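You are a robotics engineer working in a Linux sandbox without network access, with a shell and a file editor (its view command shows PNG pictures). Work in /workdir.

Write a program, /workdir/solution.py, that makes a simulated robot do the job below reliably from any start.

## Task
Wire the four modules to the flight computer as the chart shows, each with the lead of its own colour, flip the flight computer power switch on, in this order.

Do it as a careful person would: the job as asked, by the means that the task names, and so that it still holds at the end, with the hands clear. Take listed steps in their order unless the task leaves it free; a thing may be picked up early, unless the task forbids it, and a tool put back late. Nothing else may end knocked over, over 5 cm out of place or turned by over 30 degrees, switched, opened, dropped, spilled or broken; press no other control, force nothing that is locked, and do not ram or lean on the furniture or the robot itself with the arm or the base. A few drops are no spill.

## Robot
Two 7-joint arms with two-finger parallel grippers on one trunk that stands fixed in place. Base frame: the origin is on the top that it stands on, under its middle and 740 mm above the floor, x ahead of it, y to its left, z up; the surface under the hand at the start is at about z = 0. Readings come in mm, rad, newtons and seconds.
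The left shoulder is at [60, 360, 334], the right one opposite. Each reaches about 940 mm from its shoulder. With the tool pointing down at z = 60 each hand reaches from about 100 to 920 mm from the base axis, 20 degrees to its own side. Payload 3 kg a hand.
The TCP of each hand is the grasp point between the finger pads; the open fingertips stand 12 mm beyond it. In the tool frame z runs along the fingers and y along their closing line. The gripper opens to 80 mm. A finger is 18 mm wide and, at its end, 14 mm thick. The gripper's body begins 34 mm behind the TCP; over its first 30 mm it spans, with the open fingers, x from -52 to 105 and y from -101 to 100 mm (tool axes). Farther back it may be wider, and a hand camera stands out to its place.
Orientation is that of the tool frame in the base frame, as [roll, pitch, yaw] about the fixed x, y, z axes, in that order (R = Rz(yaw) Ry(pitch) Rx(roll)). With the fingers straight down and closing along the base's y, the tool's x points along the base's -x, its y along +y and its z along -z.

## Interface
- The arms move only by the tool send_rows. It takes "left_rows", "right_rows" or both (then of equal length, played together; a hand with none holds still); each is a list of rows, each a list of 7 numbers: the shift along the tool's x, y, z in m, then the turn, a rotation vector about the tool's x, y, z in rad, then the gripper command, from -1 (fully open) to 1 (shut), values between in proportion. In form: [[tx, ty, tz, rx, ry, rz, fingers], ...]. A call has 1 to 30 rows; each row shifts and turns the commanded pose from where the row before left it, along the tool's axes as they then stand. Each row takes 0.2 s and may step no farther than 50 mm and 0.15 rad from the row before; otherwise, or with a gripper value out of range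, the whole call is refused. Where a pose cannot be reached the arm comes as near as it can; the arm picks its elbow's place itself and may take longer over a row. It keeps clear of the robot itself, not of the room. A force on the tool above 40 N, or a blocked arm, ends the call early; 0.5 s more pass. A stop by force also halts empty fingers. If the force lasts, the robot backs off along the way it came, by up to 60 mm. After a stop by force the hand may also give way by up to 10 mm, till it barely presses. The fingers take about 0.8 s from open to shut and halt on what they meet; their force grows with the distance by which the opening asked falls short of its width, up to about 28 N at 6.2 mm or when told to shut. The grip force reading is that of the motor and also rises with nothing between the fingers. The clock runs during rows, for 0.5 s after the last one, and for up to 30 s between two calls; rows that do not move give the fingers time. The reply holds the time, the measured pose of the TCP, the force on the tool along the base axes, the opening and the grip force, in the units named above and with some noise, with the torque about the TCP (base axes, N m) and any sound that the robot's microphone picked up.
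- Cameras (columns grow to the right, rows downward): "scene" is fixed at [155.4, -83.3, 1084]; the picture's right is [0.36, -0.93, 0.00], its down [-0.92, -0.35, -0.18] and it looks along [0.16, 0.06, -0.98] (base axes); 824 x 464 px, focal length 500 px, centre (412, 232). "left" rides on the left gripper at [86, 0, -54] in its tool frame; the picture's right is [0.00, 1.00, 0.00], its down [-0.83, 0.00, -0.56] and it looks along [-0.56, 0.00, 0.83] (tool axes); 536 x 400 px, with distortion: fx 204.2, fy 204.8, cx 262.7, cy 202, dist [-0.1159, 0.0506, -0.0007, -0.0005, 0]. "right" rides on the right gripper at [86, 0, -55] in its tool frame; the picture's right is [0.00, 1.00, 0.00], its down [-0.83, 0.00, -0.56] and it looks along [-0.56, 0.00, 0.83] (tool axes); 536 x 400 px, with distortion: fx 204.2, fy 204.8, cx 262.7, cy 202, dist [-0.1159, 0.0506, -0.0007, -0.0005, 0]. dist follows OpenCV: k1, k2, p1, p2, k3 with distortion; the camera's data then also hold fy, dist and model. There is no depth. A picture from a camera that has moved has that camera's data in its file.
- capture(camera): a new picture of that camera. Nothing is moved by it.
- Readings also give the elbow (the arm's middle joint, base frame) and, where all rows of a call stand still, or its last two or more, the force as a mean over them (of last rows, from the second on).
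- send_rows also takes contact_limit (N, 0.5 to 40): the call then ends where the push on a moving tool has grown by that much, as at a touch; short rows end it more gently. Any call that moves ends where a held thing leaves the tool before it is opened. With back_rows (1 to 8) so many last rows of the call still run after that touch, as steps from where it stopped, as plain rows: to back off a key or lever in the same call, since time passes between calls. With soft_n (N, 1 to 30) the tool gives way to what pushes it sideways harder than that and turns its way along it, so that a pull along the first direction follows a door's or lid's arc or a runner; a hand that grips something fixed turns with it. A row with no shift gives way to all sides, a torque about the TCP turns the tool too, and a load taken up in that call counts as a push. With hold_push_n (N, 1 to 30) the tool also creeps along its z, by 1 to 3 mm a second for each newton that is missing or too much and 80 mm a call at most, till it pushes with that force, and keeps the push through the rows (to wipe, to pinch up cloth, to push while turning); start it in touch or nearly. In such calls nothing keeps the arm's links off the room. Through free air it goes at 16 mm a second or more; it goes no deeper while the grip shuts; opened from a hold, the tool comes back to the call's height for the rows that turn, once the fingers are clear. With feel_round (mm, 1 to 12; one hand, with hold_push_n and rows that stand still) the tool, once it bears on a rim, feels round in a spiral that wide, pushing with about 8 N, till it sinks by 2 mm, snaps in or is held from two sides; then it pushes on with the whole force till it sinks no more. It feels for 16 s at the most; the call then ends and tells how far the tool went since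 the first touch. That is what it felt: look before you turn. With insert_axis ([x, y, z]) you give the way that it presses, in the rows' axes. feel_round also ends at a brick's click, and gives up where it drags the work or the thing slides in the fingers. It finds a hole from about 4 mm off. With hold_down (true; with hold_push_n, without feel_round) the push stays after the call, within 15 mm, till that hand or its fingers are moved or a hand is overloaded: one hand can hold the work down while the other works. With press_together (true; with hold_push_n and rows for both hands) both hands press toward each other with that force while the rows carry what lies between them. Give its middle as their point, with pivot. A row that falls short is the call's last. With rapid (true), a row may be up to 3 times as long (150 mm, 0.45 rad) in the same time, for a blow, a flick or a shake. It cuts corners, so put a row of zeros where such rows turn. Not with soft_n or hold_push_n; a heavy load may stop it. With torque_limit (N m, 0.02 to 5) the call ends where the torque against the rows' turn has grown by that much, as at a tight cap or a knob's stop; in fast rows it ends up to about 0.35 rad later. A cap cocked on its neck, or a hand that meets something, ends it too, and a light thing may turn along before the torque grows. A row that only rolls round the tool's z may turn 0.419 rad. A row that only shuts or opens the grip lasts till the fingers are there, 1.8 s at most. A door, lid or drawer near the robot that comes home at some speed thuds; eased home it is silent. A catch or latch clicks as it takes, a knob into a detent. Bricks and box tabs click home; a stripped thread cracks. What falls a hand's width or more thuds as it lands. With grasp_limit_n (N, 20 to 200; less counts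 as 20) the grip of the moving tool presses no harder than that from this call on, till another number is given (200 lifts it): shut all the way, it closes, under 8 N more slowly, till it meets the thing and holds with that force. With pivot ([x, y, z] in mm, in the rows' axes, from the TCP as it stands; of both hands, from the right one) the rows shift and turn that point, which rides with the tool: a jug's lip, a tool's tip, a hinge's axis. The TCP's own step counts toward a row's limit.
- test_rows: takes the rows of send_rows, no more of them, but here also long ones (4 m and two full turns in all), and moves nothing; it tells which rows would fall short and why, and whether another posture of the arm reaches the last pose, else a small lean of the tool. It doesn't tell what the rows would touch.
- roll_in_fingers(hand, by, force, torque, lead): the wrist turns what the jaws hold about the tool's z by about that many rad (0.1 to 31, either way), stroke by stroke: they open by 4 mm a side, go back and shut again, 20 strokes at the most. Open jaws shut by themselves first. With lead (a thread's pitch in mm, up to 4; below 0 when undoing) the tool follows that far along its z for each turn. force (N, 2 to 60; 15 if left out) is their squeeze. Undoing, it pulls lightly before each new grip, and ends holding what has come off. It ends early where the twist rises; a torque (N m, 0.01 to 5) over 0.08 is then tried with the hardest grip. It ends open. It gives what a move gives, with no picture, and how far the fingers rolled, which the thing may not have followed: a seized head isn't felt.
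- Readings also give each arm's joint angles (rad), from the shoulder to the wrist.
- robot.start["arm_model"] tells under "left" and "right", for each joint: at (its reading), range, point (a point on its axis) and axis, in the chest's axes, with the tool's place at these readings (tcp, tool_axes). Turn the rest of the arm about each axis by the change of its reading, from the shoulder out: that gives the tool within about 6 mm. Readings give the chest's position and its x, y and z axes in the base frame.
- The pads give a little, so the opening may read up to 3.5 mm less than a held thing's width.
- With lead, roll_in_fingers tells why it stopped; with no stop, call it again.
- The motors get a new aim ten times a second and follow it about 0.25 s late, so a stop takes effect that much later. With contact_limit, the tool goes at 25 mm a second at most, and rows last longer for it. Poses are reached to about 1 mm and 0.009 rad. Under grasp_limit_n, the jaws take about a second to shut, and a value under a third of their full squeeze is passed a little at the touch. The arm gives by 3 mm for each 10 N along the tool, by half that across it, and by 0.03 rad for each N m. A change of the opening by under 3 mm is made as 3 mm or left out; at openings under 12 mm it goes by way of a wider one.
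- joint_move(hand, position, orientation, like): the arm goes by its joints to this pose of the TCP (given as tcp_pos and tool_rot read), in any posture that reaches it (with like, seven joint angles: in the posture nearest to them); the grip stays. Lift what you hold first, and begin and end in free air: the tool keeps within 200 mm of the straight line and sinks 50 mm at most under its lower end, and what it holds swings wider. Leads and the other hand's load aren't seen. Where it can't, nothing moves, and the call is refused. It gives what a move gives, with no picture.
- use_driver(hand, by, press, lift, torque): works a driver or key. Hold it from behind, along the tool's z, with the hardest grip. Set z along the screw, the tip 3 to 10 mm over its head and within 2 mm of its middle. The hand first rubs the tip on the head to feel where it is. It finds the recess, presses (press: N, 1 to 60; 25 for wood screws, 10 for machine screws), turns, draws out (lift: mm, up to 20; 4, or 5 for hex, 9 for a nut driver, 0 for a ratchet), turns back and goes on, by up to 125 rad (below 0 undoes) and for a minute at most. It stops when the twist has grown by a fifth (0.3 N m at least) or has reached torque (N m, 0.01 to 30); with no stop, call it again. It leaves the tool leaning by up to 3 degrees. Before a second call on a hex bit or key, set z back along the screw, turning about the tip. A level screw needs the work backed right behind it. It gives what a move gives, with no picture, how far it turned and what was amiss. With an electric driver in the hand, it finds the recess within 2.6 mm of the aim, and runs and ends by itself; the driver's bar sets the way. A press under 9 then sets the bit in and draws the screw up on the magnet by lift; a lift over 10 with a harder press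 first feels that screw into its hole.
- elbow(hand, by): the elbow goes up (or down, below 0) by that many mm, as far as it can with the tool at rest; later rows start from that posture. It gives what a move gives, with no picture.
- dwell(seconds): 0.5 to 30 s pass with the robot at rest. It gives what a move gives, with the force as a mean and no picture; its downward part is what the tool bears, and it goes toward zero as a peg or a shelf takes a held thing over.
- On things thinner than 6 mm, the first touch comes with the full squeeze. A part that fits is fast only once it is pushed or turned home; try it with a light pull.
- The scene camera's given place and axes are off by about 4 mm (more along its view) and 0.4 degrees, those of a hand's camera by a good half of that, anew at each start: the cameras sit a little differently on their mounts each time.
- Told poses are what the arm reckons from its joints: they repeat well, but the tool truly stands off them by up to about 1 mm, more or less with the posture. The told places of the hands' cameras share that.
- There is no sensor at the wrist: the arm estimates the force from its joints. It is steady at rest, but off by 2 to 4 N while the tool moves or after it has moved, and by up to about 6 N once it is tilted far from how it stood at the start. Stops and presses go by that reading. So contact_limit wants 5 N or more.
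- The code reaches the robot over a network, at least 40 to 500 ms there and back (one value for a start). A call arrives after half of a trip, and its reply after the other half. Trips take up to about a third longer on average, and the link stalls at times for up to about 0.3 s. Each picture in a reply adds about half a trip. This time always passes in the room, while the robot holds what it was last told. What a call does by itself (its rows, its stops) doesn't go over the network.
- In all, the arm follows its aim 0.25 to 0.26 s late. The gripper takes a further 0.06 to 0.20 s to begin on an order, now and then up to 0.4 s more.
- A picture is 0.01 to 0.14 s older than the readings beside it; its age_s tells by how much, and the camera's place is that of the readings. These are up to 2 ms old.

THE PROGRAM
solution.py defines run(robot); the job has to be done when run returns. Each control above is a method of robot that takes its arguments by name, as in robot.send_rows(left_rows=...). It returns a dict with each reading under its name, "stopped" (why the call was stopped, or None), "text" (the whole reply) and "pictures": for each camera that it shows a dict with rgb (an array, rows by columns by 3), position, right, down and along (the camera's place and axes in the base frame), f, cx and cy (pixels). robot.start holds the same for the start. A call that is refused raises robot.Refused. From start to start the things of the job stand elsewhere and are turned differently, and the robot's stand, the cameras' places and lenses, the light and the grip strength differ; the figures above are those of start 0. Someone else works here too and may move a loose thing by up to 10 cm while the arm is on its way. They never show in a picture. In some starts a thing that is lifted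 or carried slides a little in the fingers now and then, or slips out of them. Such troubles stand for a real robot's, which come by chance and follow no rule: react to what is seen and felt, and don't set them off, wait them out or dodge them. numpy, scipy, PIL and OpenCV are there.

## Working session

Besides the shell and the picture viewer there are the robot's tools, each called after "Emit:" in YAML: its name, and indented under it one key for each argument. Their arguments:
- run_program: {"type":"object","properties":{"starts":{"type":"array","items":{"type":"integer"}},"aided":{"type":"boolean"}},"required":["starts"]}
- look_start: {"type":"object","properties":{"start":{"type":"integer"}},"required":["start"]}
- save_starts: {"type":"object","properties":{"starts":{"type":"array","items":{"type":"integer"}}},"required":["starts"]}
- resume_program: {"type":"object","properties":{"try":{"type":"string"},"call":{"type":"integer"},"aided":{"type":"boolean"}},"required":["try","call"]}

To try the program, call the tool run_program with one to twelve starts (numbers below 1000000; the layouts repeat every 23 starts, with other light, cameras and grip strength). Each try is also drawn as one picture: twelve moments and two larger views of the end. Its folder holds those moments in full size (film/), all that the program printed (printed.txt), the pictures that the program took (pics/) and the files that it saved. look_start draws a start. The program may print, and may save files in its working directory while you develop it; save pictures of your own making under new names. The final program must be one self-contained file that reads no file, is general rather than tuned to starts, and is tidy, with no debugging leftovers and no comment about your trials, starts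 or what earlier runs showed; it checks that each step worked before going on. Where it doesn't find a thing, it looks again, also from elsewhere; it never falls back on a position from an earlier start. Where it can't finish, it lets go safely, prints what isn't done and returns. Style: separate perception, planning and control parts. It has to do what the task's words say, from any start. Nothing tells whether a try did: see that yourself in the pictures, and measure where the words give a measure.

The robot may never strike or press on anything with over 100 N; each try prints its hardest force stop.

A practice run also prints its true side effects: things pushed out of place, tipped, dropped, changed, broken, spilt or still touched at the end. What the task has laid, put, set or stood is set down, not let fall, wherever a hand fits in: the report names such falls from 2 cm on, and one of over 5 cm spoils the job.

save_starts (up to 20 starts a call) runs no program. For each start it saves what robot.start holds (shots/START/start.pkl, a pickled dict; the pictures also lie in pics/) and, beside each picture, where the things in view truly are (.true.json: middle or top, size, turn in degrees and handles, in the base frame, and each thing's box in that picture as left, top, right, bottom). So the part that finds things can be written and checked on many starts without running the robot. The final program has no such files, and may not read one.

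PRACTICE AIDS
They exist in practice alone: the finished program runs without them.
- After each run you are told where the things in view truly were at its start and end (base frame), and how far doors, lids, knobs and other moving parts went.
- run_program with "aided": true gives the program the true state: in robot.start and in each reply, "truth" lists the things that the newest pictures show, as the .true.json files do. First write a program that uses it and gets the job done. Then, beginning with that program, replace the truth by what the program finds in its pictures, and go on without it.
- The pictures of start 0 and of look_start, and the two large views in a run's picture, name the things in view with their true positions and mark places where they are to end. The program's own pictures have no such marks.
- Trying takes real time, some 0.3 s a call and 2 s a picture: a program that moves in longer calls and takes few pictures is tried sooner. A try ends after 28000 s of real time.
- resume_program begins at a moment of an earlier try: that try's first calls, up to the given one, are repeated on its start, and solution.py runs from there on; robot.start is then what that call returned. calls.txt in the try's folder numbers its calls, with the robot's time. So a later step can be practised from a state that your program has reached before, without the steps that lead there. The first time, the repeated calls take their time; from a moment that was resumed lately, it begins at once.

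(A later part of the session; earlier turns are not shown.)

```bash
cd /workdir && cat src/d_planning.py
```

```text
# =============================================================================================
# Planning
# =============================================================================================

CARRY_Z = 44.0          # the height of a carried plug: over the leads, yet a short way to fall
STAND_OFF = 75.0        # how far before its socket a plug is looked at in the fingers
CLEARANCE = 4.0         # the least gap between the hand and the rig
CABLE_LENGTH = 420.0


@dataclass
class Socket:
    name: str
    colour: str
    y: float
    on_module: bool
    filled: bool = False

    @property
    def seat(self):
        """The pose, in the rig's frame, of a plug that is home."""
        return Frame((-PLUG_HALF[0], self.y, SOCKET_Z))


@dataclass
class Rig:
    frame: Frame
    sockets: list

    def pair(self, colour):
        return [socket for socket in self.sockets if socket.colour == colour]

    def boxes(self):
        """The solids of the rig and of the plugs that are home, in the rig's frame."""
        parts = [COMPUTER] + COMPUTER_TOP
        for socket in self.sockets:
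            if socket.on_module:
                parts += [part + (0, socket.y, 0) for part in (MODULE, MODULE_TOP[socket.colour])]
            if socket.filled:
                parts.append(socket.seat(box(*np.outer(PLUG_HALF, (-1, 1)))))
        return parts

    def solids(self):
        return [self.frame(part) for part in self.boxes()]

    def gap(self, points):
        """The least distance of these points from the rig."""
        local = self.frame.inv(points)
        outside = [np.maximum(part.min(0) - local, local - part.max(0)) for part in self.boxes()]
        return np.linalg.norm(np.maximum(outside, 0), axis=-1).min()

    def hand_gap(self, tool, opening):
        return self.gap(tool(hand_points(opening)))


def filled_box(corners, step):
    """Points on the faces of the box round these corners."""
    low, high = corners.min(0), corners.max(0)
    points = box(*[np.linspace(a, b, int((b - a) / step) + 2) for a, b in zip(low, high)])
    return points[(np.isclose(points, low) | np.isclose(points, high)).any(1)]


HAND_BODY_POINTS = np.concatenate([filled_box(part, 10) for part in [PALM] + HAND_FITTINGS])


def hand_points(opening):
    return np.concatenate([HAND_BODY_POINTS] + finger_parts(opening)
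                          + [filled_box(tip, 5) for tip in finger_parts(opening)[:2]])


def wiring_order(sockets):
    """The colours, those with the least slack first: the others can then be laid over them."""
    span = lambda colour: np.ptp([socket.y for socket in sockets if socket.colour == colour])
    return sorted(COLOURS, key=lambda colour: -span(colour))


@dataclass
class Grip:
    """A way to hold a plug."""
    back: float         # the pads' middle lies so far behind the plug's
    floor: float        # the fingertips stay so far above the plug's underside
    opening: float      # for coming and going
    widths: tuple       # what the opening reads when the hold is right
    play: tuple         # how far the held plug may be from where it is meant, as a twist
    lean: float = 0.0

    @property
    def tool(self):
        """The tool's pose in the plug's frame."""
        above_tips = FINGERTIP * np.cos(self.lean) + FINGER_HALF_WIDTH * np.sin(self.lean)
        x = -self.back - (above_tips - 4) * np.tan(self.lean)
        return hand((x, 0, self.floor + above_tips - PLUG_HALF[2]), lean=self.lean)


BY_BODY = Grip(8.0, 5.2, 31.0, (17.5, 20.3), (2.0, 0.5, 1.2, 0.01, 0.04, 0.02))
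BY_BOOT = Grip(24.3, 2.8, 17.0, (3.8, 7.6), (2.0, 1.0, 1.0, 0.04, 0.05, 0.06))


def grips_for(rig, socket):
    """The grips with which a plug goes into this socket; by its boot where a neighbour leaves no room."""
    pushed = rig.frame @ socket.seat.shifted((2, 0, 0))
    grips = [replace(BY_BODY, lean=lean) for lean in (0.0, 0.15, 0.3)]
    return [grip for grip in grips if rig.hand_gap(pushed @ grip.tool, grip.opening) > CLEARANCE] or [BY_BOOT]


def next_end(rig, lead, colour):
    """Which end of the lead goes into which socket next: so that the lead lies in a plain bow."""
    sockets = sorted(rig.pair(colour), key=lambda socket: socket.y)
    if any(socket.filled for socket in sockets):
        return 1, next(socket for socket in sockets if not socket.filled)
    ends_y = rig.frame.inv(np.c_[lead.cable[[0, -1]], (0, 0)])[:, 1]
    pairs = list(zip(np.argsort(ends_y), sockets))
    return next(pair for pair in pairs if pair[1].on_module)


class Room:
    """The free room on the table round one lead."""

    def __init__(self, table, rig, colour):
        self.rig, self.table = rig, table
        others = [c for c in COLOURS if c != colour]
        self.to_cables = table.distance_to(np.any([table.tints[c] > 0.85 for c in others], axis=0))
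        self.to_plugs = table.distance_to(np.any([table.thick[c] for c in others], axis=0))

    @staticmethod
    def footprint(tool, opening):
        """Points of the table that the fingers stand on or sweep as they close."""
        reach = opening / 2 + FINGER_THICKNESS
        return tool(box(np.linspace(-9, 9, 5), np.linspace(-reach, reach, 15), (FINGERTIP,)))

    def suits(self, pose, grip):
        """Can a plug that lies here be taken with this grip?"""
        tool = pose @ grip.tool
        fingers = self.footprint(tool, grip.opening)
        return (self.rig.hand_gap(tool, grip.opening) > CLEARANCE
                and self.to_plugs(fingers).min() > 2
                and self.to_cables(pose(box((-12, -6, 0, 6, 12), (-6, 0, 6), (0,)))).min() > 2
                and (grip.floor > 2 * CABLE_RADIUS or self.to_cables(fingers).min() > 1.5))

    def comfort(self, pose):
        """How well a plug would lie here: 0 with room all round, less without."""
        fingers = self.footprint(pose @ BY_BODY.tool, BY_BODY.opening)
        points = np.r_[fingers, pose(box((-30, 22), (-8, 8), (0,)))]
        palm = self.rig.frame.inv((pose @ BY_BODY.tool)(PALM))[:, 0].max()
        return (3 * min(self.to_cables(points).min() - 12, 0) + 4 * min(self.to_plugs(points).min() - 18, 0)
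                - 4 * max(palm + 22, 0))

    def spot(self, socket, anchor):
        """A free place near this socket to set a plug down; anchor is the lead's other plug, if home."""
        spots = [self.rig.frame @ Frame((x, socket.y + y, PLUG_HALF[2]))
                 for x in np.arange(-200, -65, 12) for y in np.arange(-120, 121, 12)]
        wanted = self.rig.frame((-70, socket.y, 0))
        spots = [s for s in spots if anchor is None or np.linalg.norm(s.p - anchor.p) < CABLE_LENGTH - 50]
        return max(spots, key=lambda s: self.comfort(s) - 0.25 * np.linalg.norm(s.p - wanted))


PINCH_OPENING = 18.0
PINCH_Z = FINGERTIP + 0.6
DRAG_Z = 34.0


@dataclass
class Drag:
    """Pinch the cable at one tool pose and draw it through the others."""
    pinch: Frame
    path: list
    cost: float


def trail(plug, start, end):
    """Where a plug comes to lie when its cable is drawn from start to end."""
    length = np.linalg.norm(plug - start)
    for point in np.linspace(start, end, 20):
        plug = point + (plug - point) * min(length / np.linalg.norm(plug - point), 1)
    return level((*plug, PLUG_HALF[2]), np.arctan2(*(plug - end)[::-1]))


def plan_drags(room, lead, end, anchor):
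    """Ways to draw a plug into the open by its cable, the best first."""
    rig = room.rig
    cable = lead.cable if end == 0 else lead.cable[::-1]
    plug = lead.plugs[end]
    outward = (cable[0] - cable[3]) / np.linalg.norm(cable[0] - cable[3])
    middle = plug.pose.p[:2] if plug else cable[0] + 35 * outward
    pinches = []
    for k in range(3, min(len(cable) - 6, 50)):
        yaw = np.arctan2(*(cable[k - 2] - cable[k + 2])[::-1])
        rest = np.r_[cable[:max(k - 6, 0)], cable[k + 7:]]
        for turn in (0, -0.35, 0.35, np.pi, np.pi - 0.35, np.pi + 0.35):
            tool = hand((*cable[k], PINCH_Z), wrap(yaw + turn))
            fingers = room.footprint(tool, PINCH_OPENING)
            free = min(room.to_cables(fingers).min(), cdist(fingers[:, :2], rest).min() - CABLE_RADIUS)
            if abs(wrap(yaw + turn)) < 2.0 and free > 2 and rig.hand_gap(tool, PINCH_OPENING) > CLEARANCE + 3:
                pinches.append((5 * k + 40 * abs(np.sin(turn)) + 8 * max(8 - free, 0), k, tool, wrap(yaw + turn)))
    drags = []
    for cost, k, tool, yaw in sorted(pinches, key=lambda pinch: pinch[0])[:24:3]:
        start = cable[k]
        back = np.arctan2(*(start - middle)[::-1])
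        between_units = rig.frame.inv((*middle, 0))[0] > -15
        options = []
        for turn, length in itertools.product(np.radians(np.arange(-120, 121, 20)), range(40, 221, 20)):
            goal = start + length * np.array([np.cos(back + turn), np.sin(back + turn)])
            if between_units and abs(turn) > 0.4 or rig.frame.inv((*goal, 0))[0] < -270:
                continue
            if anchor is not None and np.linalg.norm(goal - anchor.p[:2]) > CABLE_LENGTH - 5 * k - 20:
                continue
            lies = trail(middle, start, goal)
            heading = abs(wrap(lies.yaw - rig.frame.yaw))
            moved = np.linalg.norm(lies.p[:2] - middle)
            options.append((0.15 * length + 12 * heading ** 2 + 2 * max(30 - moved, 0) - room.comfort(lies), goal, lies))
        if options:
            extra, goal, lies = min(options, key=lambda option: option[0])
            last = hand((*goal, DRAG_Z), yaw + np.clip(wrap(lies.yaw - back - np.pi), -0.8, 0.8))
            drags.append(Drag(tool, [tool.at_height(DRAG_Z), last], 0.3 * cost + extra))
    return sorted(drags, key=lambda drag: drag.cost)


def carry_path(rig, pose, goal):
    """The poses of a plug from where it lies to a place above the goal, turned where the hand has room."""
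    lifted = pose.at_height(CARRY_Z)
    back = lifted.shifted(rig.frame.R[:, 0] * min(-14 - STAND_OFF - rig.frame.inv(lifted.p)[0], 0))
    return [lifted, back, Frame(back.p, goal.R), goal.at_height(CARRY_Z)]


def approach(tool):
    """The way down to a low tool pose.  It begins far enough out for the arm to pass its own shoulder."""
    return [Frame((max(tool.p[0], 400), tool.p[1], 160), tool.R), tool.at_height(75)]
```

```bash
cd /workdir && cat src/e_control.py src/x_debug.py
```

```text
# =============================================================================================
# Control
# =============================================================================================

class Setback(Exception):
    """A step did not work; the job goes on with a new look."""


class Arm:
    """One arm with its hand and camera."""

    def __init__(self, robot, side):
        self.robot, self.side = robot, side
        self.sign = 1 if side == 'left' else -1
        self.reply = robot.start
        self.upright = list(self.reading('joint angles'))
        self.command = FULL_OPENING
        self.mount, self.grey = np.zeros(6), None
        self.rig_frame = None
        self.heard = ''

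    def reading(self, name):
        return self.reply[f'{self.side}_{name}']

    @property
    def pose(self):
        return Frame(self.reading('tcp_pos'), Rotation.from_euler('xyz', self.reading('tool_rot')).as_matrix())

    @property
    def width(self):
        return self.reading('grip_width')

    def rows(self, poses, step=45.0, turn=0.13):
        """Rows that lead in straight lines from the present pose through these."""
        rows, last = [], self.pose
        for pose in poses:
            rotation = Rotation.from_matrix(last.R.T @ pose.R).as_rotvec()
            count = int(max(np.linalg.norm(pose.p - last.p) / step, np.linalg.norm(rotation) / turn)) + 1
            for k in range(count):
                axes = last.R @ Rotation.from_rotvec(rotation * k / count).as_matrix()
                shift = axes.T @ (pose.p - last.p) / count / 1000
                rows.append([*map(float, shift), *map(float, rotation / count), 1 - 2 * self.command / FULL_OPENING])
            last = pose
        return rows

    def take(self, reply):
        self.reply = reply
        self.heard += ' '.join(line for line in reply['text'].splitlines() if line.startswith('heard'))

    def is_at(self, pose):
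        off = pose.inv @ self.pose
        return np.linalg.norm(off.p) < 5 and Rotation.from_matrix(off.R).magnitude() < 0.06

    def move(self, *poses, step=45.0, **options):
        """Go through these poses; tells whether the last was reached without a stop."""
        rows = self.rows(poses, step)
        for first in range(0, len(rows), 30):
            self.take(self.robot.send_rows(**{f'{self.side}_rows': rows[first:first + 30]}, **options))
            if self.reply['stopped'] or 'out of reach' in self.reply['text']:
                return False
        return self.is_at(poses[-1])

    def go(self, *poses, **options):
        if not self.move(*poses, **options):
            raise Setback(f'the {self.side} arm was stopped on its way')

    def settle(self, pose, tolerance=0.4):
        """Come to a pose nearby as exactly as the joints allow."""
        for _ in range(3):
            off = self.pose.inv @ pose
            twist = np.r_[off.p, Rotation.from_matrix(off.R).as_rotvec()]
            if np.abs(twist[:3]).max() < tolerance:
                break
            self.move(self.pose.nudged(0.8 * twist))

    def reaches(self, *poses):
        reply = self.robot.test_rows(**{f'{self.side}_rows': self.rows(poses, 1000.0, 1.5)})
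        return 'fall short' not in reply['text']

    def fingers(self, opening):
        self.command = opening
        self.move(self.pose)

    def look(self):
        view = View(self.robot.capture(camera=self.side)['pictures'][self.side], self.pose, self.width)
        if self.grey is None:
            self.grey = table_grey(view)
        return view.adjust(self.mount, self.grey)

    def untwist(self, pose):
        """Go to a pose in free air by the joints, into the posture nearest to that of the start."""
        angles = Rotation.from_matrix(pose.R).as_euler('xyz')
        try:
            self.take(self.robot.joint_move(hand=self.side, position=pose.p.tolist(),
                                            orientation=angles.tolist(), like=self.upright))
        except self.robot.Refused:
            pass

    def travel(self, pose):
        """Go to a pose in free air, by the joints if the straight way is barred."""
        if not self.move(pose):
            self.untwist(pose)
        if not self.is_at(pose):
            raise Setback(f'the {self.side} arm found no way')

    @property
    def twisted(self):
        return np.abs(np.array(self.reading('joint angles'))[[2, 4]]).max() > 0.8

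    @property
    def aside(self):
        """Where the hand waits, out of the other's way."""
        return hand((340, 560 * self.sign, 300))


class Job:
    def __init__(self, robot):
        self.robot = robot
        self.arms = [Arm(robot, 'left'), Arm(robot, 'right')]
        self.rig = None
        self.switched_on = False

    # ------------------------------------------------------------------------------ looking

    def move_both(self, pose_for):
        """Bring each arm to its pose in free air, together where that works."""
        poses = [pose_for(arm) for arm in self.arms]
        rows = [arm.rows([pose]) for arm, pose in zip(self.arms, poses)]
        count = max(map(len, rows))
        if count <= 30:
            left, right = (r + [[0.0] * 6 + r[-1][6:]] * (count - len(r)) for r in rows)
            reply = self.robot.send_rows(left_rows=left, right_rows=right)
            for arm in self.arms:
                arm.take(reply)
        for arm, pose in zip(self.arms, poses):
            if not arm.is_at(pose):
                arm.travel(pose)

    def look_down(self, frame, x, y, z=230.0, lean=-0.15):
        """A picture by each hand, from y to its own side of the frame."""
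        for arm in self.arms:
            arm.command = FULL_OPENING
        self.move_both(lambda arm: frame @ hand((x, y * arm.sign, z), lean=lean))
        return [arm.look() for arm in self.arms]

    def park(self):
        """Bring both hands up from the work and aside."""
        for arm in self.arms:
            if arm.pose.p[2] < 120:
                arm.move(*approach(arm.pose)[::-1])
        if not all(arm.is_at(arm.aside) for arm in self.arms):
            self.move_both(lambda arm: arm.aside)
        for arm in self.arms:
            if arm.twisted:
                arm.untwist(arm.aside)

    def find_rig(self):
        self.move_both(lambda arm: arm.pose.at_height(max(arm.pose.p[2], 400)))
        self.move_both(lambda arm: hand((400, 220 * arm.sign, 400)))
        for x, y in ((400, 190), (450, 260), (340, 150), (450, 380)):
            frame = find_computer(self.look_down(Frame(), x, y))
            if frame is not None:
                break
        else:
            raise Setback('the flight computer was not found')
        self.park()
        modules, ports = {}, None
        for arm in self.arms:
            modules.update(self.calibrate_arm(arm, frame))
            ports = ports or self.read_chart(arm)
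            self.park()
        if len(modules) < len(COLOURS) or ports is None:
            raise Setback('a module was not found' if ports else 'the chart could not be read')
        sockets = [Socket(f'the {colour} module', colour, y, True) for colour, y in modules.items()]
        sockets += [Socket(f'port {PORTS[k]}', colour, PORT_Y[k], False) for colour, k in ports.items()]
        frames = [arm.rig_frame for arm in self.arms]
        self.rig = Rig(level(np.mean([f.p for f in frames], 0), np.mean([f.yaw for f in frames])), sockets)

    def calibrate_arm(self, arm, frame):
        """Fit the arm's camera and the rig's frame to the port labels; gives the modules on its side."""
        s, views = arm.sign, []
        poses = [hand((-30, 90 * s, 150)), hand((-25, 10 * s, 125), -0.7 * s), hand((0, 0, 150), lean=-0.4),
                 hand((-25, -10 * s, 125), 0.7 * s), hand((-30, -90 * s, 150)), hand((-45, 0, 115), lean=0.12)]
        for rise in (0, 35):
            for pose in poses:
                arm.travel(frame @ pose.shifted((0, 0, rise)))
                views.append(arm.look())
            found = calibrate(views, frame, arm.grey)
            if found:
                break
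        else:
            raise Setback('the port labels could not be made out')
        arm.mount, arm.rig_frame = found
        note('calibrated', arm.side, arm.mount[:3], np.degrees(arm.mount[3:]), arm.rig_frame.p, np.degrees(arm.rig_frame.yaw))
        modules = {}
        for y in (250, 180, 330):
            arm.travel(arm.rig_frame @ hand((-50, y * s, 140)))
            modules = {**find_modules([arm.look()], arm.rig_frame), **modules}
            if sum(place * s > 0 for place in modules.values()) >= len(COLOURS) / 2:
                break
        return {colour: y for colour, y in modules.items() if y * s > 0}

    def read_chart(self, arm):
        for x, y, z in ((0, 0, 410), (-40, 60, 380), (-20, -60, 440)):
            arm.travel(arm.rig_frame @ hand((x, y * arm.sign, z), lean=0.3))
            ports = read_chart(arm.look(), arm.rig_frame)
            if ports:
                return ports
        return None

    def survey(self, colour, thorough):
        """Map the table and trace one lead, with more pictures until all of it shows."""
        frame = self.rig.frame
        seats = [frame @ socket.seat for socket in self.rig.pair(colour) if socket.filled]
        views, lead = [], None
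        for k, spot in enumerate([(-55, 200), (-165, 220, 240, -0.35), (-30, 400, 190), (-60, 140, 170)]):
            views += self.look_down(frame, *spot)
            table = TableMap(views, self.rig.solids(), (30, frame.p[0] + 110), (-650, 650))
            lead = table.lead(colour, seats)
            if lead and 5 * len(lead.cable) > 0.7 * CABLE_LENGTH and k >= thorough:
                break
        self.park()
        if lead is None or len(lead.cable) < 12:
            raise Setback(f'the {colour} lead was not found')
        note('survey', table, lead)
        return table, lead

    def look_close(self, arm, colour, near):
        """A picture from where the hand stands, and the room on the table round a point."""
        table = TableMap([arm.look()], self.rig.solids(), near[0] + np.array([-70, 70]), near[1] + np.array([-70, 70]))
        return table, Room(table, self.rig, colour)

    # ----------------------------------------------------------------------------- handling

    def pick(self, arm, colour, plug, grip):
        """Look at the plug twice on the way down, and take it."""
        arm.command = grip.opening
        arm.go(*approach(plug.pose @ grip.tool))
        table, room = self.look_close(arm, colour, plug.pose.p)
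        seen = [p for p in table.plugs(colour) if np.linalg.norm(p.pose.p - plug.pose.p) < 25]
        if not seen:
            raise Setback('the plug is no longer where it was seen')
        pose = level(seen[0].pose.p, seen[0].pose.yaw).at_height(PLUG_HALF[2])
        arm.go((pose @ grip.tool).shifted((0, 0, 30)), contact_limit=10)
        plug = measure_plug(table.views + [arm.look()], colour, pose)
        note('pick', plug.pose.p, np.degrees(Rotation.from_matrix(plug.pose.R).as_euler('xyz')), plug.quality, plug.on_side)
        pose = level(plug.pose.p, plug.pose.yaw).at_height(PLUG_HALF[2])
        if plug.quality < 0.5 or plug.on_side or not room.suits(pose, grip):
            raise Setback('the plug does not lie free')
        tool = pose @ grip.tool
        arm.go(tool.shifted((0, 0, 13)), contact_limit=8)
        arm.settle(tool.shifted((0, 0, 13)), 0.7)
        arm.go(tool, step=5, contact_limit=7)
        arm.settle(tool)
        held = arm.pose.inv @ pose
        arm.fingers(0)
        if not grip.widths[0] < arm.width < grip.widths[1]:
            raise Setback('the fingers did not close on the plug alone')
        return pose, Frame(held.p * (1, 0, 1), grip.tool.inv.R)

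    def carry(self, arm, grip, poses):
        arm.go(*[pose @ grip.tool for pose in poses], step=20, contact_limit=10)
        if not grip.widths[0] < arm.width < grip.widths[1]:
            raise Setback('the plug slipped from the fingers')

    def let_go(self, arm, opening):
        """Lower what the hand holds to the table, open and rise."""
        if arm.command == 0 and arm.width > 1.5:
            low = arm.pose
            behind = min(-50 - self.rig.frame.inv(low.p)[0], 0)
            low = low.shifted(self.rig.frame.R[:, 0] * behind)
            for z in np.arange(16, 70, 2.0):
                if self.rig.hand_gap(low.at_height(z), opening) > CLEARANCE:
                    arm.move(low, low.at_height(z), step=8, contact_limit=7)
                    break
        if arm.command == 0:
            arm.fingers(max(opening, arm.width + 10))
        arm.move(arm.pose.shifted((0, 0, 50)), step=25)

    def insert(self, arm, socket, grip, held):
        """Line the held plug up with its socket and push it home; tells whether it went."""
        frame = arm.rig_frame
        stand_off = (frame @ socket.seat.shifted((-STAND_OFF, 0, 0))).at_height(CARRY_Z)
        for attempt in range(3):
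            self.carry(arm, grip, [stand_off])
            view = arm.look()
            pose, quality = fit_plug([view], socket.colour, view.tool @ held, grip.play)
            slid = (view.tool @ held).inv @ pose
            note('held', slid.p, np.degrees(Rotation.from_matrix(slid.R).as_rotvec()), quality, arm.width)
            if quality < 0.5 or Rotation.from_matrix(slid.R).magnitude() > 0.15 or np.linalg.norm(slid.p) > 5:
                return False
            in_hand = view.tool.inv @ pose
            z, size = (MODULE_LABEL_Z, MODULE_LABEL_SIZE) if socket.on_module else (FRONT_LABEL_Z, FRONT_LABEL_SIZE)
            label = find_label(view, frame((0, socket.y, z)), FRONT_AXES @ frame.R.T, size, (4, 4), socket.colour if socket.on_module else None)
            off = np.zeros(3) if label is None else label - frame((0, socket.y, z))
            note('label', None if label is None else off)
            home = (frame @ socket.seat).shifted(off) @ in_hand.inv
            ahead = frame.R[:, 0]
            before = home.shifted(-15 * ahead)
            arm.go(before.shifted((0, 0, 4)).shifted(-12 * ahead), before, step=15, contact_limit=10)
            arm.settle(before, 0.3)
            arm.heard = ''
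            arm.move(home.shifted(8 * ahead), step=2, contact_limit=22)
            short = (home.p - arm.pose.p) @ ahead
            note('push', socket.name, round(short, 1), arm.heard, (arm.pose.p - home.p).round(1))
            if 'snap' in arm.heard:
                return True
            arm.move(before.shifted(-5 * ahead), step=5)
        return False

    def is_home(self, arm, socket):
        """Look at a socket from before and above: is its plug fully in?"""
        seat = arm.rig_frame @ socket.seat
        arm.go(seat @ hand((-15, 0, 75)))
        pose, quality = fit_plug([arm.look()], socket.colour, seat, (5, 1, 0.4, 0.02, 0.02, 0.03))
        note('home', socket.name, seat.inv(pose.p), quality)
        return quality > 0.3 and abs(seat.inv(pose.p)[0]) < 3

    def drag(self, arm, colour, drag):
        arm.command = PINCH_OPENING
        arm.go(*approach(drag.pinch))
        table, room = self.look_close(arm, colour, drag.pinch.p)
        near = drag.pinch.inv(np.c_[table.places(table.tints[colour] > 1), np.zeros((table.tints[colour] > 1).sum())])
        near = near[(np.abs(near[:, 0]) < 6) & (np.abs(near[:, 1]) < 11)]
        if len(near) < 5:
            raise Setback('the cable is no longer where it was seen')
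        pinch = drag.pinch @ Frame((0, np.median(near[:, 1]), 0))
        arm.go(pinch.shifted((0, 0, 25)), contact_limit=10)
        arm.move(pinch.shifted((0, 0, -4)), step=4, contact_limit=6)
        note('pinch', arm.pose.p)
        if arm.pose.p[2] > PINCH_Z + 2.5:
            raise Setback('a finger came down on something')
        arm.move(arm.pose.shifted((0, 0, 0.8)))
        arm.fingers(0)
        if not 1.0 < arm.width < 6.5:
            raise Setback('the fingers did not close on the cable alone')
        arm.move(*drag.path, step=15, contact_limit=10)
        self.let_go(arm, PINCH_OPENING)

    # ---------------------------------------------------------------------------- the steps

    def by_nearness(self, *points):
        side = np.mean([p[1] for p in points])
        return sorted(self.arms, key=lambda arm: -arm.sign * side)

    def wire_one_end(self, colour, setbacks):
        """One look at the table, and the step that brings this lead on."""
        rig = self.rig
        table, lead = self.survey(colour, thorough=min(setbacks // 2, 3))
        end, socket = next_end(rig, lead, colour)
        plug, room = lead.plugs[end], Room(table, rig, colour)
        anchor = next((rig.frame @ s.seat for s in rig.pair(colour) if s.filled), None)
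        seat = rig.frame @ socket.seat
        note('next', colour, socket.name, plug and (plug.pose.p, np.degrees(plug.pose.yaw), plug.on_side))

        if plug and not self.stuck:
            pose = level(plug.pose.p, plug.pose.yaw).at_height(PLUG_HALF[2])
            plug = Plug(pose, plug.quality)
            spot = room.spot(socket, anchor)
            options = [(grip, seat) for grip in grips_for(rig, socket)] + [(BY_BODY, spot)]
            for grip, goal in options:
                if not room.suits(pose, grip):
                    continue
                above = goal @ Frame((-STAND_OFF * (goal is seat), 0, 0))
                path = carry_path(rig, pose, above)
                for arm in self.by_nearness(pose.p, goal.p):
                    if arm.reaches(*approach(pose @ grip.tool), *[p @ grip.tool for p in [pose] + path + [goal]]):
                        note('take', arm.side, grip.back, grip.lean, 'seat' if goal is seat else goal.p)
                        self.stuck = True
                        pose, held = self.pick(arm, colour, plug, grip)
                        self.carry(arm, grip, carry_path(rig, pose, above))
                        self.stuck = False
                        if goal is seat and self.insert(arm, socket, grip, held):
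                            arm.fingers(grip.opening)
                            arm.move(arm.pose.shifted((0, 0, 30)), step=15)
                            socket.filled = self.is_home(arm, socket) or True
                            return
                        self.carry(arm, grip, [arm.pose @ grip.tool.inv, spot.at_height(CARRY_Z)])
                        self.let_go(arm, grip.opening)
                        return

        self.stuck = False
        for drag in plan_drags(room, lead, end, anchor):
            for arm in self.by_nearness(drag.pinch.p):
                if arm.reaches(*approach(drag.pinch), drag.pinch, *drag.path):
                    note('drag', arm.side, drag.pinch.p, np.degrees(wrap(drag.pinch.yaw + np.pi)), drag.path[-1].p, drag.cost)
                    self.drag(arm, colour, drag)
                    return
        raise Setback(f'the {colour} plug cannot be reached')

    def wire(self, colour):
        self.stuck, setbacks = False, 0
        for _ in range(10):
            if all(socket.filled for socket in self.rig.pair(colour)):
                break
            try:
                self.wire_one_end(colour, setbacks)
            except Setback as setback:
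                note('SETBACK', setback)
                setbacks += 1
                for arm in self.arms:
                    if arm.pose.p[2] < 100:
                        self.let_go(arm, PINCH_OPENING)
            self.park()

    def switch_on(self):
        arm = self.by_nearness(self.rig.frame((0, -70, 0)))[0]
        frame = arm.rig_frame

        def cap():
            arm.command, views = FULL_OPENING, []
            for pose in (hand((20, 0, 175), -0.5), hand((20, -140, 175), 0.5), hand((50, -70, 190), lean=-0.3)):
                arm.travel(frame @ pose)
                views.append(arm.look())
            return find_switch(views, frame)

        off = cap()
        note('switch', off)
        arm.command = 0
        start = frame @ hand((off[0] - 24, off[1], off[2] + 7))
        arm.go(start.at_height(140), start.at_height(105))
        arm.go(start, step=8, contact_limit=7)
        arm.move(start.shifted(frame.R[:, 0] * 32), step=3, contact_limit=10)
        note('pushed', frame.inv(arm.pose.p), arm.heard)
        arm.move(start, start.at_height(150))
        note('switch', cap())


def run(robot):
    job = Job(robot)
    job.find_rig()
    for colour in wiring_order(job.rig.sockets):
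        job.wire(colour)
    job.park()
    job.switch_on()
    job.park()


import pickle, time, traceback
np.set_printoptions(precision=2, suppress=True, linewidth=170)
_LOG, _N = [], [0]
def note(*a):
    if a[0] == 'survey':
        return
    a = [round(float(x), 2) if isinstance(x, (float, np.floating)) else x for x in a]
    with open('log.txt', 'a') as f: print('#%d' % _N[0], *a, file=f)
class _Rec:
    def __init__(s, robot):
        s._r, s.start, s.Refused = robot, robot.start, robot.Refused
        s._keep('start', {}, robot.start)
    def _keep(s, name, kw, r):
        d = dict(r)
        if d.get('pictures'):
            d['pictures'] = {c: {k: (cv2.imencode('.png', np.ascontiguousarray(v))[1] if k == 'rgb' else v) for k, v in p.items()} for c, p in d['pictures'].items() if name != 'start'}
        with open('rec.pkl', 'ab') as f: pickle.dump((name, kw, d), f)
    def __getattr__(s, name):
        def call(**kw):
            _N[0] += 1
            try: r = getattr(s._r, name)(**kw)
            except s.Refused as e:
                s._keep(name, kw, {'refused': str(e)}); note('REFUSED', name, e); raise
            s._keep(name, kw, r)
            ex = [l[:230] for l in r['text'].split('\n') if not l.startswith(('left_', 'right_', 'chest', 'time_s', 'every row')) and 'joints allow' not in l]
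            if name != 'capture' and (ex or r.get('stopped')): note('  .', name, r.get('time_s'), r.get('stopped'), *ex)
            return r
        return call
_run = run
def run(robot):
    t = time.time()
    try: _run(_Rec(robot))
    except BaseException:
        note('CRASH', traceback.format_exc()); print('CRASH', traceback.format_exc()[-400:])
    note('END', round(time.time() - t))
```

Emit:
run_program:
  starts: [0,2,3,5]
  aided: true

```text
start 0: the program ran to its end; ended at 1920 s after 1174 calls; force stops 0; side effects: none; picture: runs/017_start0/film.png
truly, at the start (base frame, mm): data lead middle [273.0, 69.0, 4.0]; plug middle [398.0, 128.0, 7.0], turned -92.0 degrees; plug middle [393.0, 2.0, 7.0], turned -90.0 degrees; data lead middle [262.0, -246.0, 3.0]; plug middle [399.0, -238.0, 7.0], turned -114.0 degrees; plug middle [349.0, -352.0, 7.0], turned -114.0 degrees; data lead middle [271.0, 235.0, 3.0]; plug middle [375.0, 325.0, 7.0], turned -76.0 degrees; plug middle [405.0, 205.0, 7.0], turned -76.0 degrees; data lead middle [290.0, -62.0, 3.0]; plug middle [427.0, -52.0, 7.0], turned -105.0 degrees; plug middle [382.0, -161.0, 7.0], turned -114.0 degrees; flight computer power switch middle [497.0, -70.0, 72.0], turned to -0.0 degrees (shut 0.0, open 50.0); wiring chart middle [624.0, 0.0, 171.0], turned -90.0 degrees; brushless motor middle [764.0, 262.0, 178.0], turned 70.0 degrees; propeller middle [880.0, -210.0, 168.0], turned -2.0 degrees
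truly, at the end (base frame, mm): data lead middle [320.0, 8.0, 8.0]; plug middle [369.0, 128.0, 7.0], turned 165.0 degrees; plug middle [393.0, 6.0, 8.0], turned 61.0 degrees; data lead middle [255.0, -39.0, 4.0]; plug middle [381.0, 103.0, 7.0], turned -53.0 degrees; plug middle [314.0, -204.0, 7.0], turned -147.0 degrees; data lead middle [320.0, -115.0, 11.0]; plug middle [440.0, -80.0, 24.0], turned -90.0 degrees; plug middle [440.0, -189.0, 24.0], turned -94.0 degrees; data lead middle [292.0, -106.0, 4.0]; plug middle [428.0, -55.0, 7.0], turned -96.0 degrees; plug middle [377.0, -242.0, 7.0], turned -138.0 degrees; flight computer power switch middle [497.0, -70.0, 72.0], turned to 0.4 degrees (shut 0.0, open 50.0)
truly, parts that move: flight computer power switch turns from 0 (shut) to 50 (open) degrees: -0 at the start, -0 to 2.2 on the way, 0.4 at the end

start 2: the program ran to its end; ended at 1378 s after 946 calls; force stops 0; side effects: none; picture: runs/017_start2/film.png
truly, at the start (base frame, mm): data lead middle [219.0, 45.0, 3.0]; plug middle [320.0, 139.0, 7.0], turned -74.0 degrees; plug middle [354.0, 20.0, 7.0], turned -74.0 degrees; data lead middle [173.0, -168.0, 4.0]; plug middle [300.0, -114.0, 7.0], turned -93.0 degrees; plug middle [292.0, -237.0, 7.0], turned -94.0 degrees; data lead middle [282.0, 249.0, 3.0]; plug middle [416.0, 279.0, 7.0], turned -104.0 degrees; plug middle [385.0, 158.0, 7.0], turned -104.0 degrees; data lead middle [252.0, -112.0, 3.0]; plug middle [371.0, -43.0, 7.0], turned -87.0 degrees; plug middle [378.0, -167.0, 7.0], turned -87.0 degrees; flight computer power switch middle [497.0, -70.0, 72.0], turned to -0.0 degrees (shut 0.0, open 50.0); brushless motor middle [756.0, 182.0,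 178.0], turned 110.0 degrees; brushless motor middle [764.0, 262.0, 178.0], turned 70.0 degrees; servo middle [870.0, 190.0, 179.0], turned -8.0 degrees
truly, at the end (base frame, mm): data lead middle [269.0, 199.0, 5.0]; plug middle [383.0, 332.0, 7.0], turned -76.0 degrees; plug middle [356.0, 28.0, 7.0], turned -139.0 degrees; data lead middle [221.0, 124.0, 5.0]; plug middle [363.0, 214.0, 7.0], turned -90.0 degrees; plug middle [266.0, -59.0, 7.0], turned -155.0 degrees; data lead middle [281.0, 245.0, 3.0]; plug middle [416.0, 279.0, 7.0], turned -104.0 degrees; plug middle [385.0, 158.0, 7.0], turned -104.0 degrees; data lead middle [273.0, -134.0, 5.0]; plug middle [372.0, -31.0, 7.0], turned -97.0 degrees; plug middle [379.0, -297.0, 7.0], turned -136.0 degrees; flight computer power switch middle [497.0, -70.0, 72.0], turned to -0.0 degrees (shut 0.0, open 50.0); wiring chart middle [624.0, 0.0, 171.0], turned -90.0 degrees; brushless motor middle [764.0, 262.0, 178.0], turned 70.0 degrees; brushless motor middle [756.0, 182.0, 178.0], turned 110.0 degrees
truly, parts that move: flight computer power switch turns from 0 (shut) to 50 (open) degrees: -0 at the start, -0 to -0 on the way, -0 at the end; propeller balancer test button slides from 0 (shut) to 3 (open) mm: -0 at the start, -0 to -0 on the way, -0 at the end
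CRASH 1159, in wire
    self.park()
    ~~~~~~~~~^^
  File "solution.py", line 907, in park
    self.move_both(lambda arm: arm.aside)
    ~~~~~~~~~~~~~~^^^^^^^^^^^^^^^^^^^^^^^
  File "solution.py", line 892, in move_both
    arm.travel(pose)
    ~~~~~~~~~~^^^^^^
  File "solution.py", line 859, in travel
    raise Setback(f'the {self.side} arm found no way')
<run_path>.Setback: the left arm found no way

start 3: the program ran to its end; ended at 974 s after 625 calls; force stops 1, the hardest at 40 N; side effects: none; picture: runs/017_start3/film.png
truly, at the start (base frame, mm): data lead middle [172.0, -97.0, 3.0]; plug middle [249.0, 17.0, 7.0], turned -60.0 degrees; plug middle [310.0, -91.0, 7.0], turned -60.0 degrees; data lead middle [342.0, -347.0, 3.0]; plug middle [445.0, -256.0, 7.0], turned -75.0 degrees; plug middle [477.0, -376.0, 7.0], turned -75.0 degrees; data lead middle [282.0, 328.0, 3.0]; plug middle [418.0, 304.0, 7.0], turned -127.0 degrees; plug middle [344.0, 205.0, 7.0], turned -127.0 degrees; data lead middle [301.0, -26.0, 4.0]; plug middle [430.0, -6.0, 7.0], turned -113.0 degrees; plug middle [381.0, -120.0, 7.0], turned -113.0 degrees; flight computer power switch middle [497.0, -70.0, 72.0], turned to -0.0 degrees (shut 0.0, open 50.0); brushless motor middle [764.0, 262.0, 178.0], turned 70.0 degrees; wiring chart middle [624.0, 0.0, 171.0], turned -90.0 degrees; servo middle [870.0, 190.0, 179.0], turned -8.0 degrees
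truly, at the end (base frame, mm): data lead middle [305.0, 49.0, 6.0]; plug middle [384.0, 193.0, 7.0], turned -90.0 degrees; plug middle [440.0, -48.0, 24.0], turned -90.0 degrees; data lead middle [318.0, 53.0, 7.0]; plug middle [440.0, 190.0, 25.0], turned -90.0 degrees; plug middle [370.0, -139.0, 8.0], turned -153.0 degrees; data lead middle [294.0, 25.0, 5.0]; plug middle [355.0, 214.0, 7.0], turned -40.0 degrees; plug middle [402.0, -146.0, 7.0], turned -133.0 degrees; data lead middle [350.0, -140.0, 9.0]; plug middle [440.0, 16.0, 24.0], turned -90.0 degrees; plug middle [439.0, -307.0, 23.0], turned -98.0 degrees; flight computer power switch middle [513.0, -70.0, 72.0], turned to 50.0 degrees (shut 0.0, open 50.0)
truly, parts that move: flight computer power switch turns from 0 (shut) to 50 (open) degrees: -0 at the start, -0 to 50 on the way, 50 at the end

start 5: the program ran to its end; ended at 1802 s after 1054 calls; force stops 0; side effects: none; picture: runs/017_start5/film.png
truly, at the start (base frame, mm): data lead middle [207.0, 36.0, 4.0]; plug middle [343.0, 58.0, 7.0], turned -107.0 degrees; plug middle [306.0, -60.0, 7.0], turned -108.0 degrees; data lead middle [361.0, -348.0, 3.0]; plug middle [466.0, -258.0, 7.0], turned -76.0 degrees; plug middle [496.0, -379.0, 7.0], turned -76.0 degrees; data lead middle [267.0, 206.0, 3.0]; plug middle [376.0, 291.0, 7.0], turned -79.0 degrees; plug middle [400.0, 169.0, 7.0], turned -79.0 degrees; data lead middle [206.0, -71.0, 3.0]; plug middle [329.0, -10.0, 7.0], turned -90.0 degrees; plug middle [328.0, -134.0, 7.0], turned -90.0 degrees; flight computer power switch middle [497.0, -70.0, 72.0], turned to -0.0 degrees (shut 0.0, open 50.0); brushless motor middle [764.0, 262.0,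 178.0], turned 70.0 degrees; brushless motor middle [756.0, 182.0, 178.0], turned 110.0 degrees; black servo horn middle [890.0, 262.0, 202.0], turned to 25.0 degrees (shut -60.0, open 60.0)
truly, at the end (base frame, mm): data lead middle [270.0, 114.0, 5.0]; plug middle [398.0, 236.0, 8.0], turned -56.0 degrees; plug middle [363.0, 30.0, 7.0], turned -65.0 degrees; data lead middle [300.0, 0.0, 5.0]; plug middle [386.0, 165.0, 7.0], turned -79.0 degrees; plug middle [365.0, -204.0, 7.0], turned -162.0 degrees; data lead middle [286.0, 11.0, 5.0]; plug middle [333.0, 212.0, 7.0], turned -20.0 degrees; plug middle [402.0, -147.0, 7.0], turned -115.0 degrees; data lead middle [246.0, -141.0, 3.0]; plug middle [333.0, -14.0, 7.0], turned -49.0 degrees; plug middle [379.0, -167.0, 8.0], turned -80.0 degrees; flight computer power switch middle [513.0, -70.0, 72.0], turned to 50.0 degrees (shut 0.0, open 50.0)
truly, parts that move: flight computer power switch turns from 0 (shut) to 50 (open) degrees: -0 at the start, -0 to 50 on the way, 50 at the end; black servo horn turns from -60 (shut) to 60 (open) degrees: 25 at the start, 25 to 25 on the way, 25 at the end
```

```bash
cd /workdir && head -c 7000 runs/017_start0/log.txt; tail -1 runs/017_start0/log.txt
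```

```text
#18 calib 63 0.09
#18 calibrated left [ 1.18  2.05 -3.95] [-0.16 -0.16  0.03] [454.87  -0.    -0.33] 0.07
#20 module red [  0.   309.78  39.2 ]
#20 module yellow [  0.   190.05  39.25]
#22 chart {'red': 3.97, 'yellow': 0.04, 'green': 4.98, 'blue': 1.98}
#35 calib 66 0.06
#35 calibrated right [1.32 1.17 0.84] [-0.15  0.2  -0.25] [454.48   0.21  -0.11] -0.11
#37 module green [   0.   -189.93   38.99]
#37 module blue [  -0.   -310.01   38.61]
#41 plugs red [([394.0, 2.0, 7.0], 0, 1.0, False), ([399.0, 127.0, 7.0], -1, 1.0, False)]
#44 plugs red [([394.0, 2.0, 7.0], 0, 1.0, False), ([399.0, 127.0, 7.0], -1, 1.0, False)]
#45 next red the red module (array([399.02, 127.43,   7.01]), np.float64(-0.6849516734037452), False)
#46 take left 8.0 0.3 seat
#48 plugs red [([399.0, 128.0, 7.0], -2, 1.0, False)]
#50 pick [398.83 127.67   7.18] [-0.16  1.63 -1.63] 1.0 False
#59 held [-0.46 -0.    1.64] [ 0.   -4.09 -0.01] 1.0 19.1
#59 label None
#64   . send_rows 97.2 stopped in row 9 (left hand): the force on the tool changed by as much as was asked; the commanded pose now lies on the row's line, as far along as the tool got stopped in row 9 (left hand): the force on the tool changed by as much as was asked; the commanded pose now lies on the row's line, as far along as the tool got
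#64 push the red module 8.9  [-8.9 -1.1  0. ]
#67 held [-0.44 -0.    2.2 ] [ 0.01 -4.99 -0.02] 1.0 19.1
#67 label None
#72   . send_rows 110.3 stopped in row 8 (left hand): the force on the tool changed by as much as was asked; the commanded pose now lies on the row's line, as far along as the tool got stopped in row 8 (left hand): the force on the tool changed by as much as was asked; the commanded pose now lies on the row's line, as far along as the tool got
#72 push the red module 8.8  [-8.8 -0.4  0. ]
#75 held [-0.38 -0.    1.74] [ 0.01 -4.14 -0.01] 1.0 19.1
#75 label None
#80   . send_rows 123.6 stopped in row 9 (left hand): the force on the tool changed by as much as was asked; the commanded pose now lies on the row's line, as far along as the tool got stopped in row 9 (left hand): the force on the tool changed by as much as was asked; the commanded pose now lies on the row's line, as far along as the tool got
#80 push the red module 8.4  [-8.4 -0.8  0.3]
#83   . send_rows 131.0 stopped in row 6 (left hand): the force on the tool changed by as much as was asked; the commanded pose now lies on the row's line, as far along as the tool got stopped in row 6 (left hand): the force on the tool changed by as much as was asked; the commanded pose now lies on the row's line, as far along as the tool got
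#91 plugs red [([387.0, 263.0, 7.0], 4, 1.0, False), ([394.0, 8.0, 7.0], -43, 1.0, False)]
#92 next red the red module (array([387.14, 262.64,   6.98]), np.float64(3.587259844654087), False)
#93 take left 8.0 0.3 seat
#95 plugs red [([388.0, 263.0, 7.0], 3, 1.0, False)]
#97 pick [387.67 262.8    6.91] [0.06 0.9  3.86] 1.0 False
#106 held [-0.37  0.    1.08] [-0.02 -2.93  0.05] 1.0 19.1
#106 label None
#111   . send_rows 176.5 stopped in row 8 (left hand): the force on the tool changed by as much as was asked; the commanded pose now lies on the row's line, as far along as the tool got stopped in row 8 (left hand): the force on the tool changed by as much as was asked; the commanded pose now lies on the row's line, as far along as the tool got
#111 push the red module 8.1  [-8.1 -0.1 -0.4]
#114 held [-0.53  0.    1.8 ] [-0.01 -4.44  0.03] 0.91 19.1
#114 label None
#118   . send_rows 188.8 stopped in row 8 (left hand): the force on the tool changed by as much as was asked; the commanded pose now lies on the row's line, as far along as the tool got stopped in row 8 (left hand): the force on the tool changed by as much as was asked; the commanded pose now lies on the row's line, as far along as the tool got
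#118 push the red module 8.3  [-8.3  0.3  0.4]
#121 held [ 1.54 -0.    2.11] [ 0.03 -1.4  -0.04] 0.73 19.1
#121 label None
#124   . send_rows 200.3 stopped in row 9 (left hand): the force on the tool changed by as much as was asked; the commanded pose now lies on the row's line, as far along as the tool got stopped in row 9 (left hand): the force on the tool changed by as much as was asked; the commanded pose now lies on the row's line, as far along as the tool got
#124 push the red module 6.1  [-6.1 -0.3  0.7]
#127   . send_rows 207.8 stopped in row 7 (left hand): the force on the tool changed by as much as was asked; the commanded pose now lies on the row's line, as far along as the tool got stopped in row 7 (left hand): the force on the tool changed by as much as was asked; the commanded pose now lies on the row's line, as far along as the tool got
#134 plugs red [([387.0, 263.0, 7.0], 3, 1.0, False), ([394.0, 8.0, 7.0], -43, 1.0, False)]
#135 next red the red module (array([386.96, 262.51,   6.99]), np.float64(3.2642854905112046), False)
#136 take left 8.0 0.3 seat
#138 plugs red [([388.0, 262.0, 7.0], 3, 1.0, False)]
#140 pick [387.8  262.39   6.86] [0.13 0.77 3.61] 1.0 False
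#146 held [1.55 0.   2.62] [-0.01 -2.46  0.01] 0.73 19.1
#146 label None
#151   . send_rows 244.0 stopped in row 10 (left hand): the force on the tool changed by as much as was asked; the commanded pose now lies on the row's line, as far along as the tool got stopped in row 10 (left hand): the force on the tool changed by as much as was asked; the commanded pose now lies on the row's line, as far along as the tool got
#151 push the red module 5.5  [-5.5  0.3  0.6]
#154 held [ 2.09 -0.    2.83] [ 0.   -1.85 -0.  ] 0.67 19.1
#154 label None
#159   . send_rows 257.6 stopped in row 9 (left hand): the force on the tool changed by as much as was asked; the commanded pose now lies on the row's line, as far along as the tool got stopped in row 9 (left hand): the force on the tool changed by as much as was asked; the commanded pose now lies on the row's line, as far along as the tool got
#159 push the red module 5.3  [-5.3 -0.5 -0.3]
#162 held [-0.58 -0.    2.41] [ 0.02 -5.53 -0.03] 1.0 19.1
#162 label None
#167   . send_rows 270.8 stopped in row 9 (left hand): the force on the tool changed by as much as was asked; the commanded pose now lies on the row's line, as far along as the tool got stopped in row 9 (left hand): the force on the tool changed by as much as was asked; the commanded pose now lies on the row's line, as far along as the tool got
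#167 push the red module 7.8  [-7.8  0.  -0.4]
#170   . send_rows 278.4 stopped in row 7 (left hand): the force on the tool changed by as much as was asked; the commanded pose now lies on the row's line, as far along as the tool got stopped in row 7 (left hand): the force on the tool changed by as much as was asked; the commanded pose now lies on the row's line, as far along as the tool got
#177 plugs red [([387.0, 261.0, 7.0], 2, 1.0, False), ([394.0, 8.0, 7.0], -45, 0.98, False)]
#178 next red the red module (array([387.2 , 261.4 ,   6.99]), np.float64(2.0653502815260594), False)
#179 take left 8.0 #1174 END 5035
```

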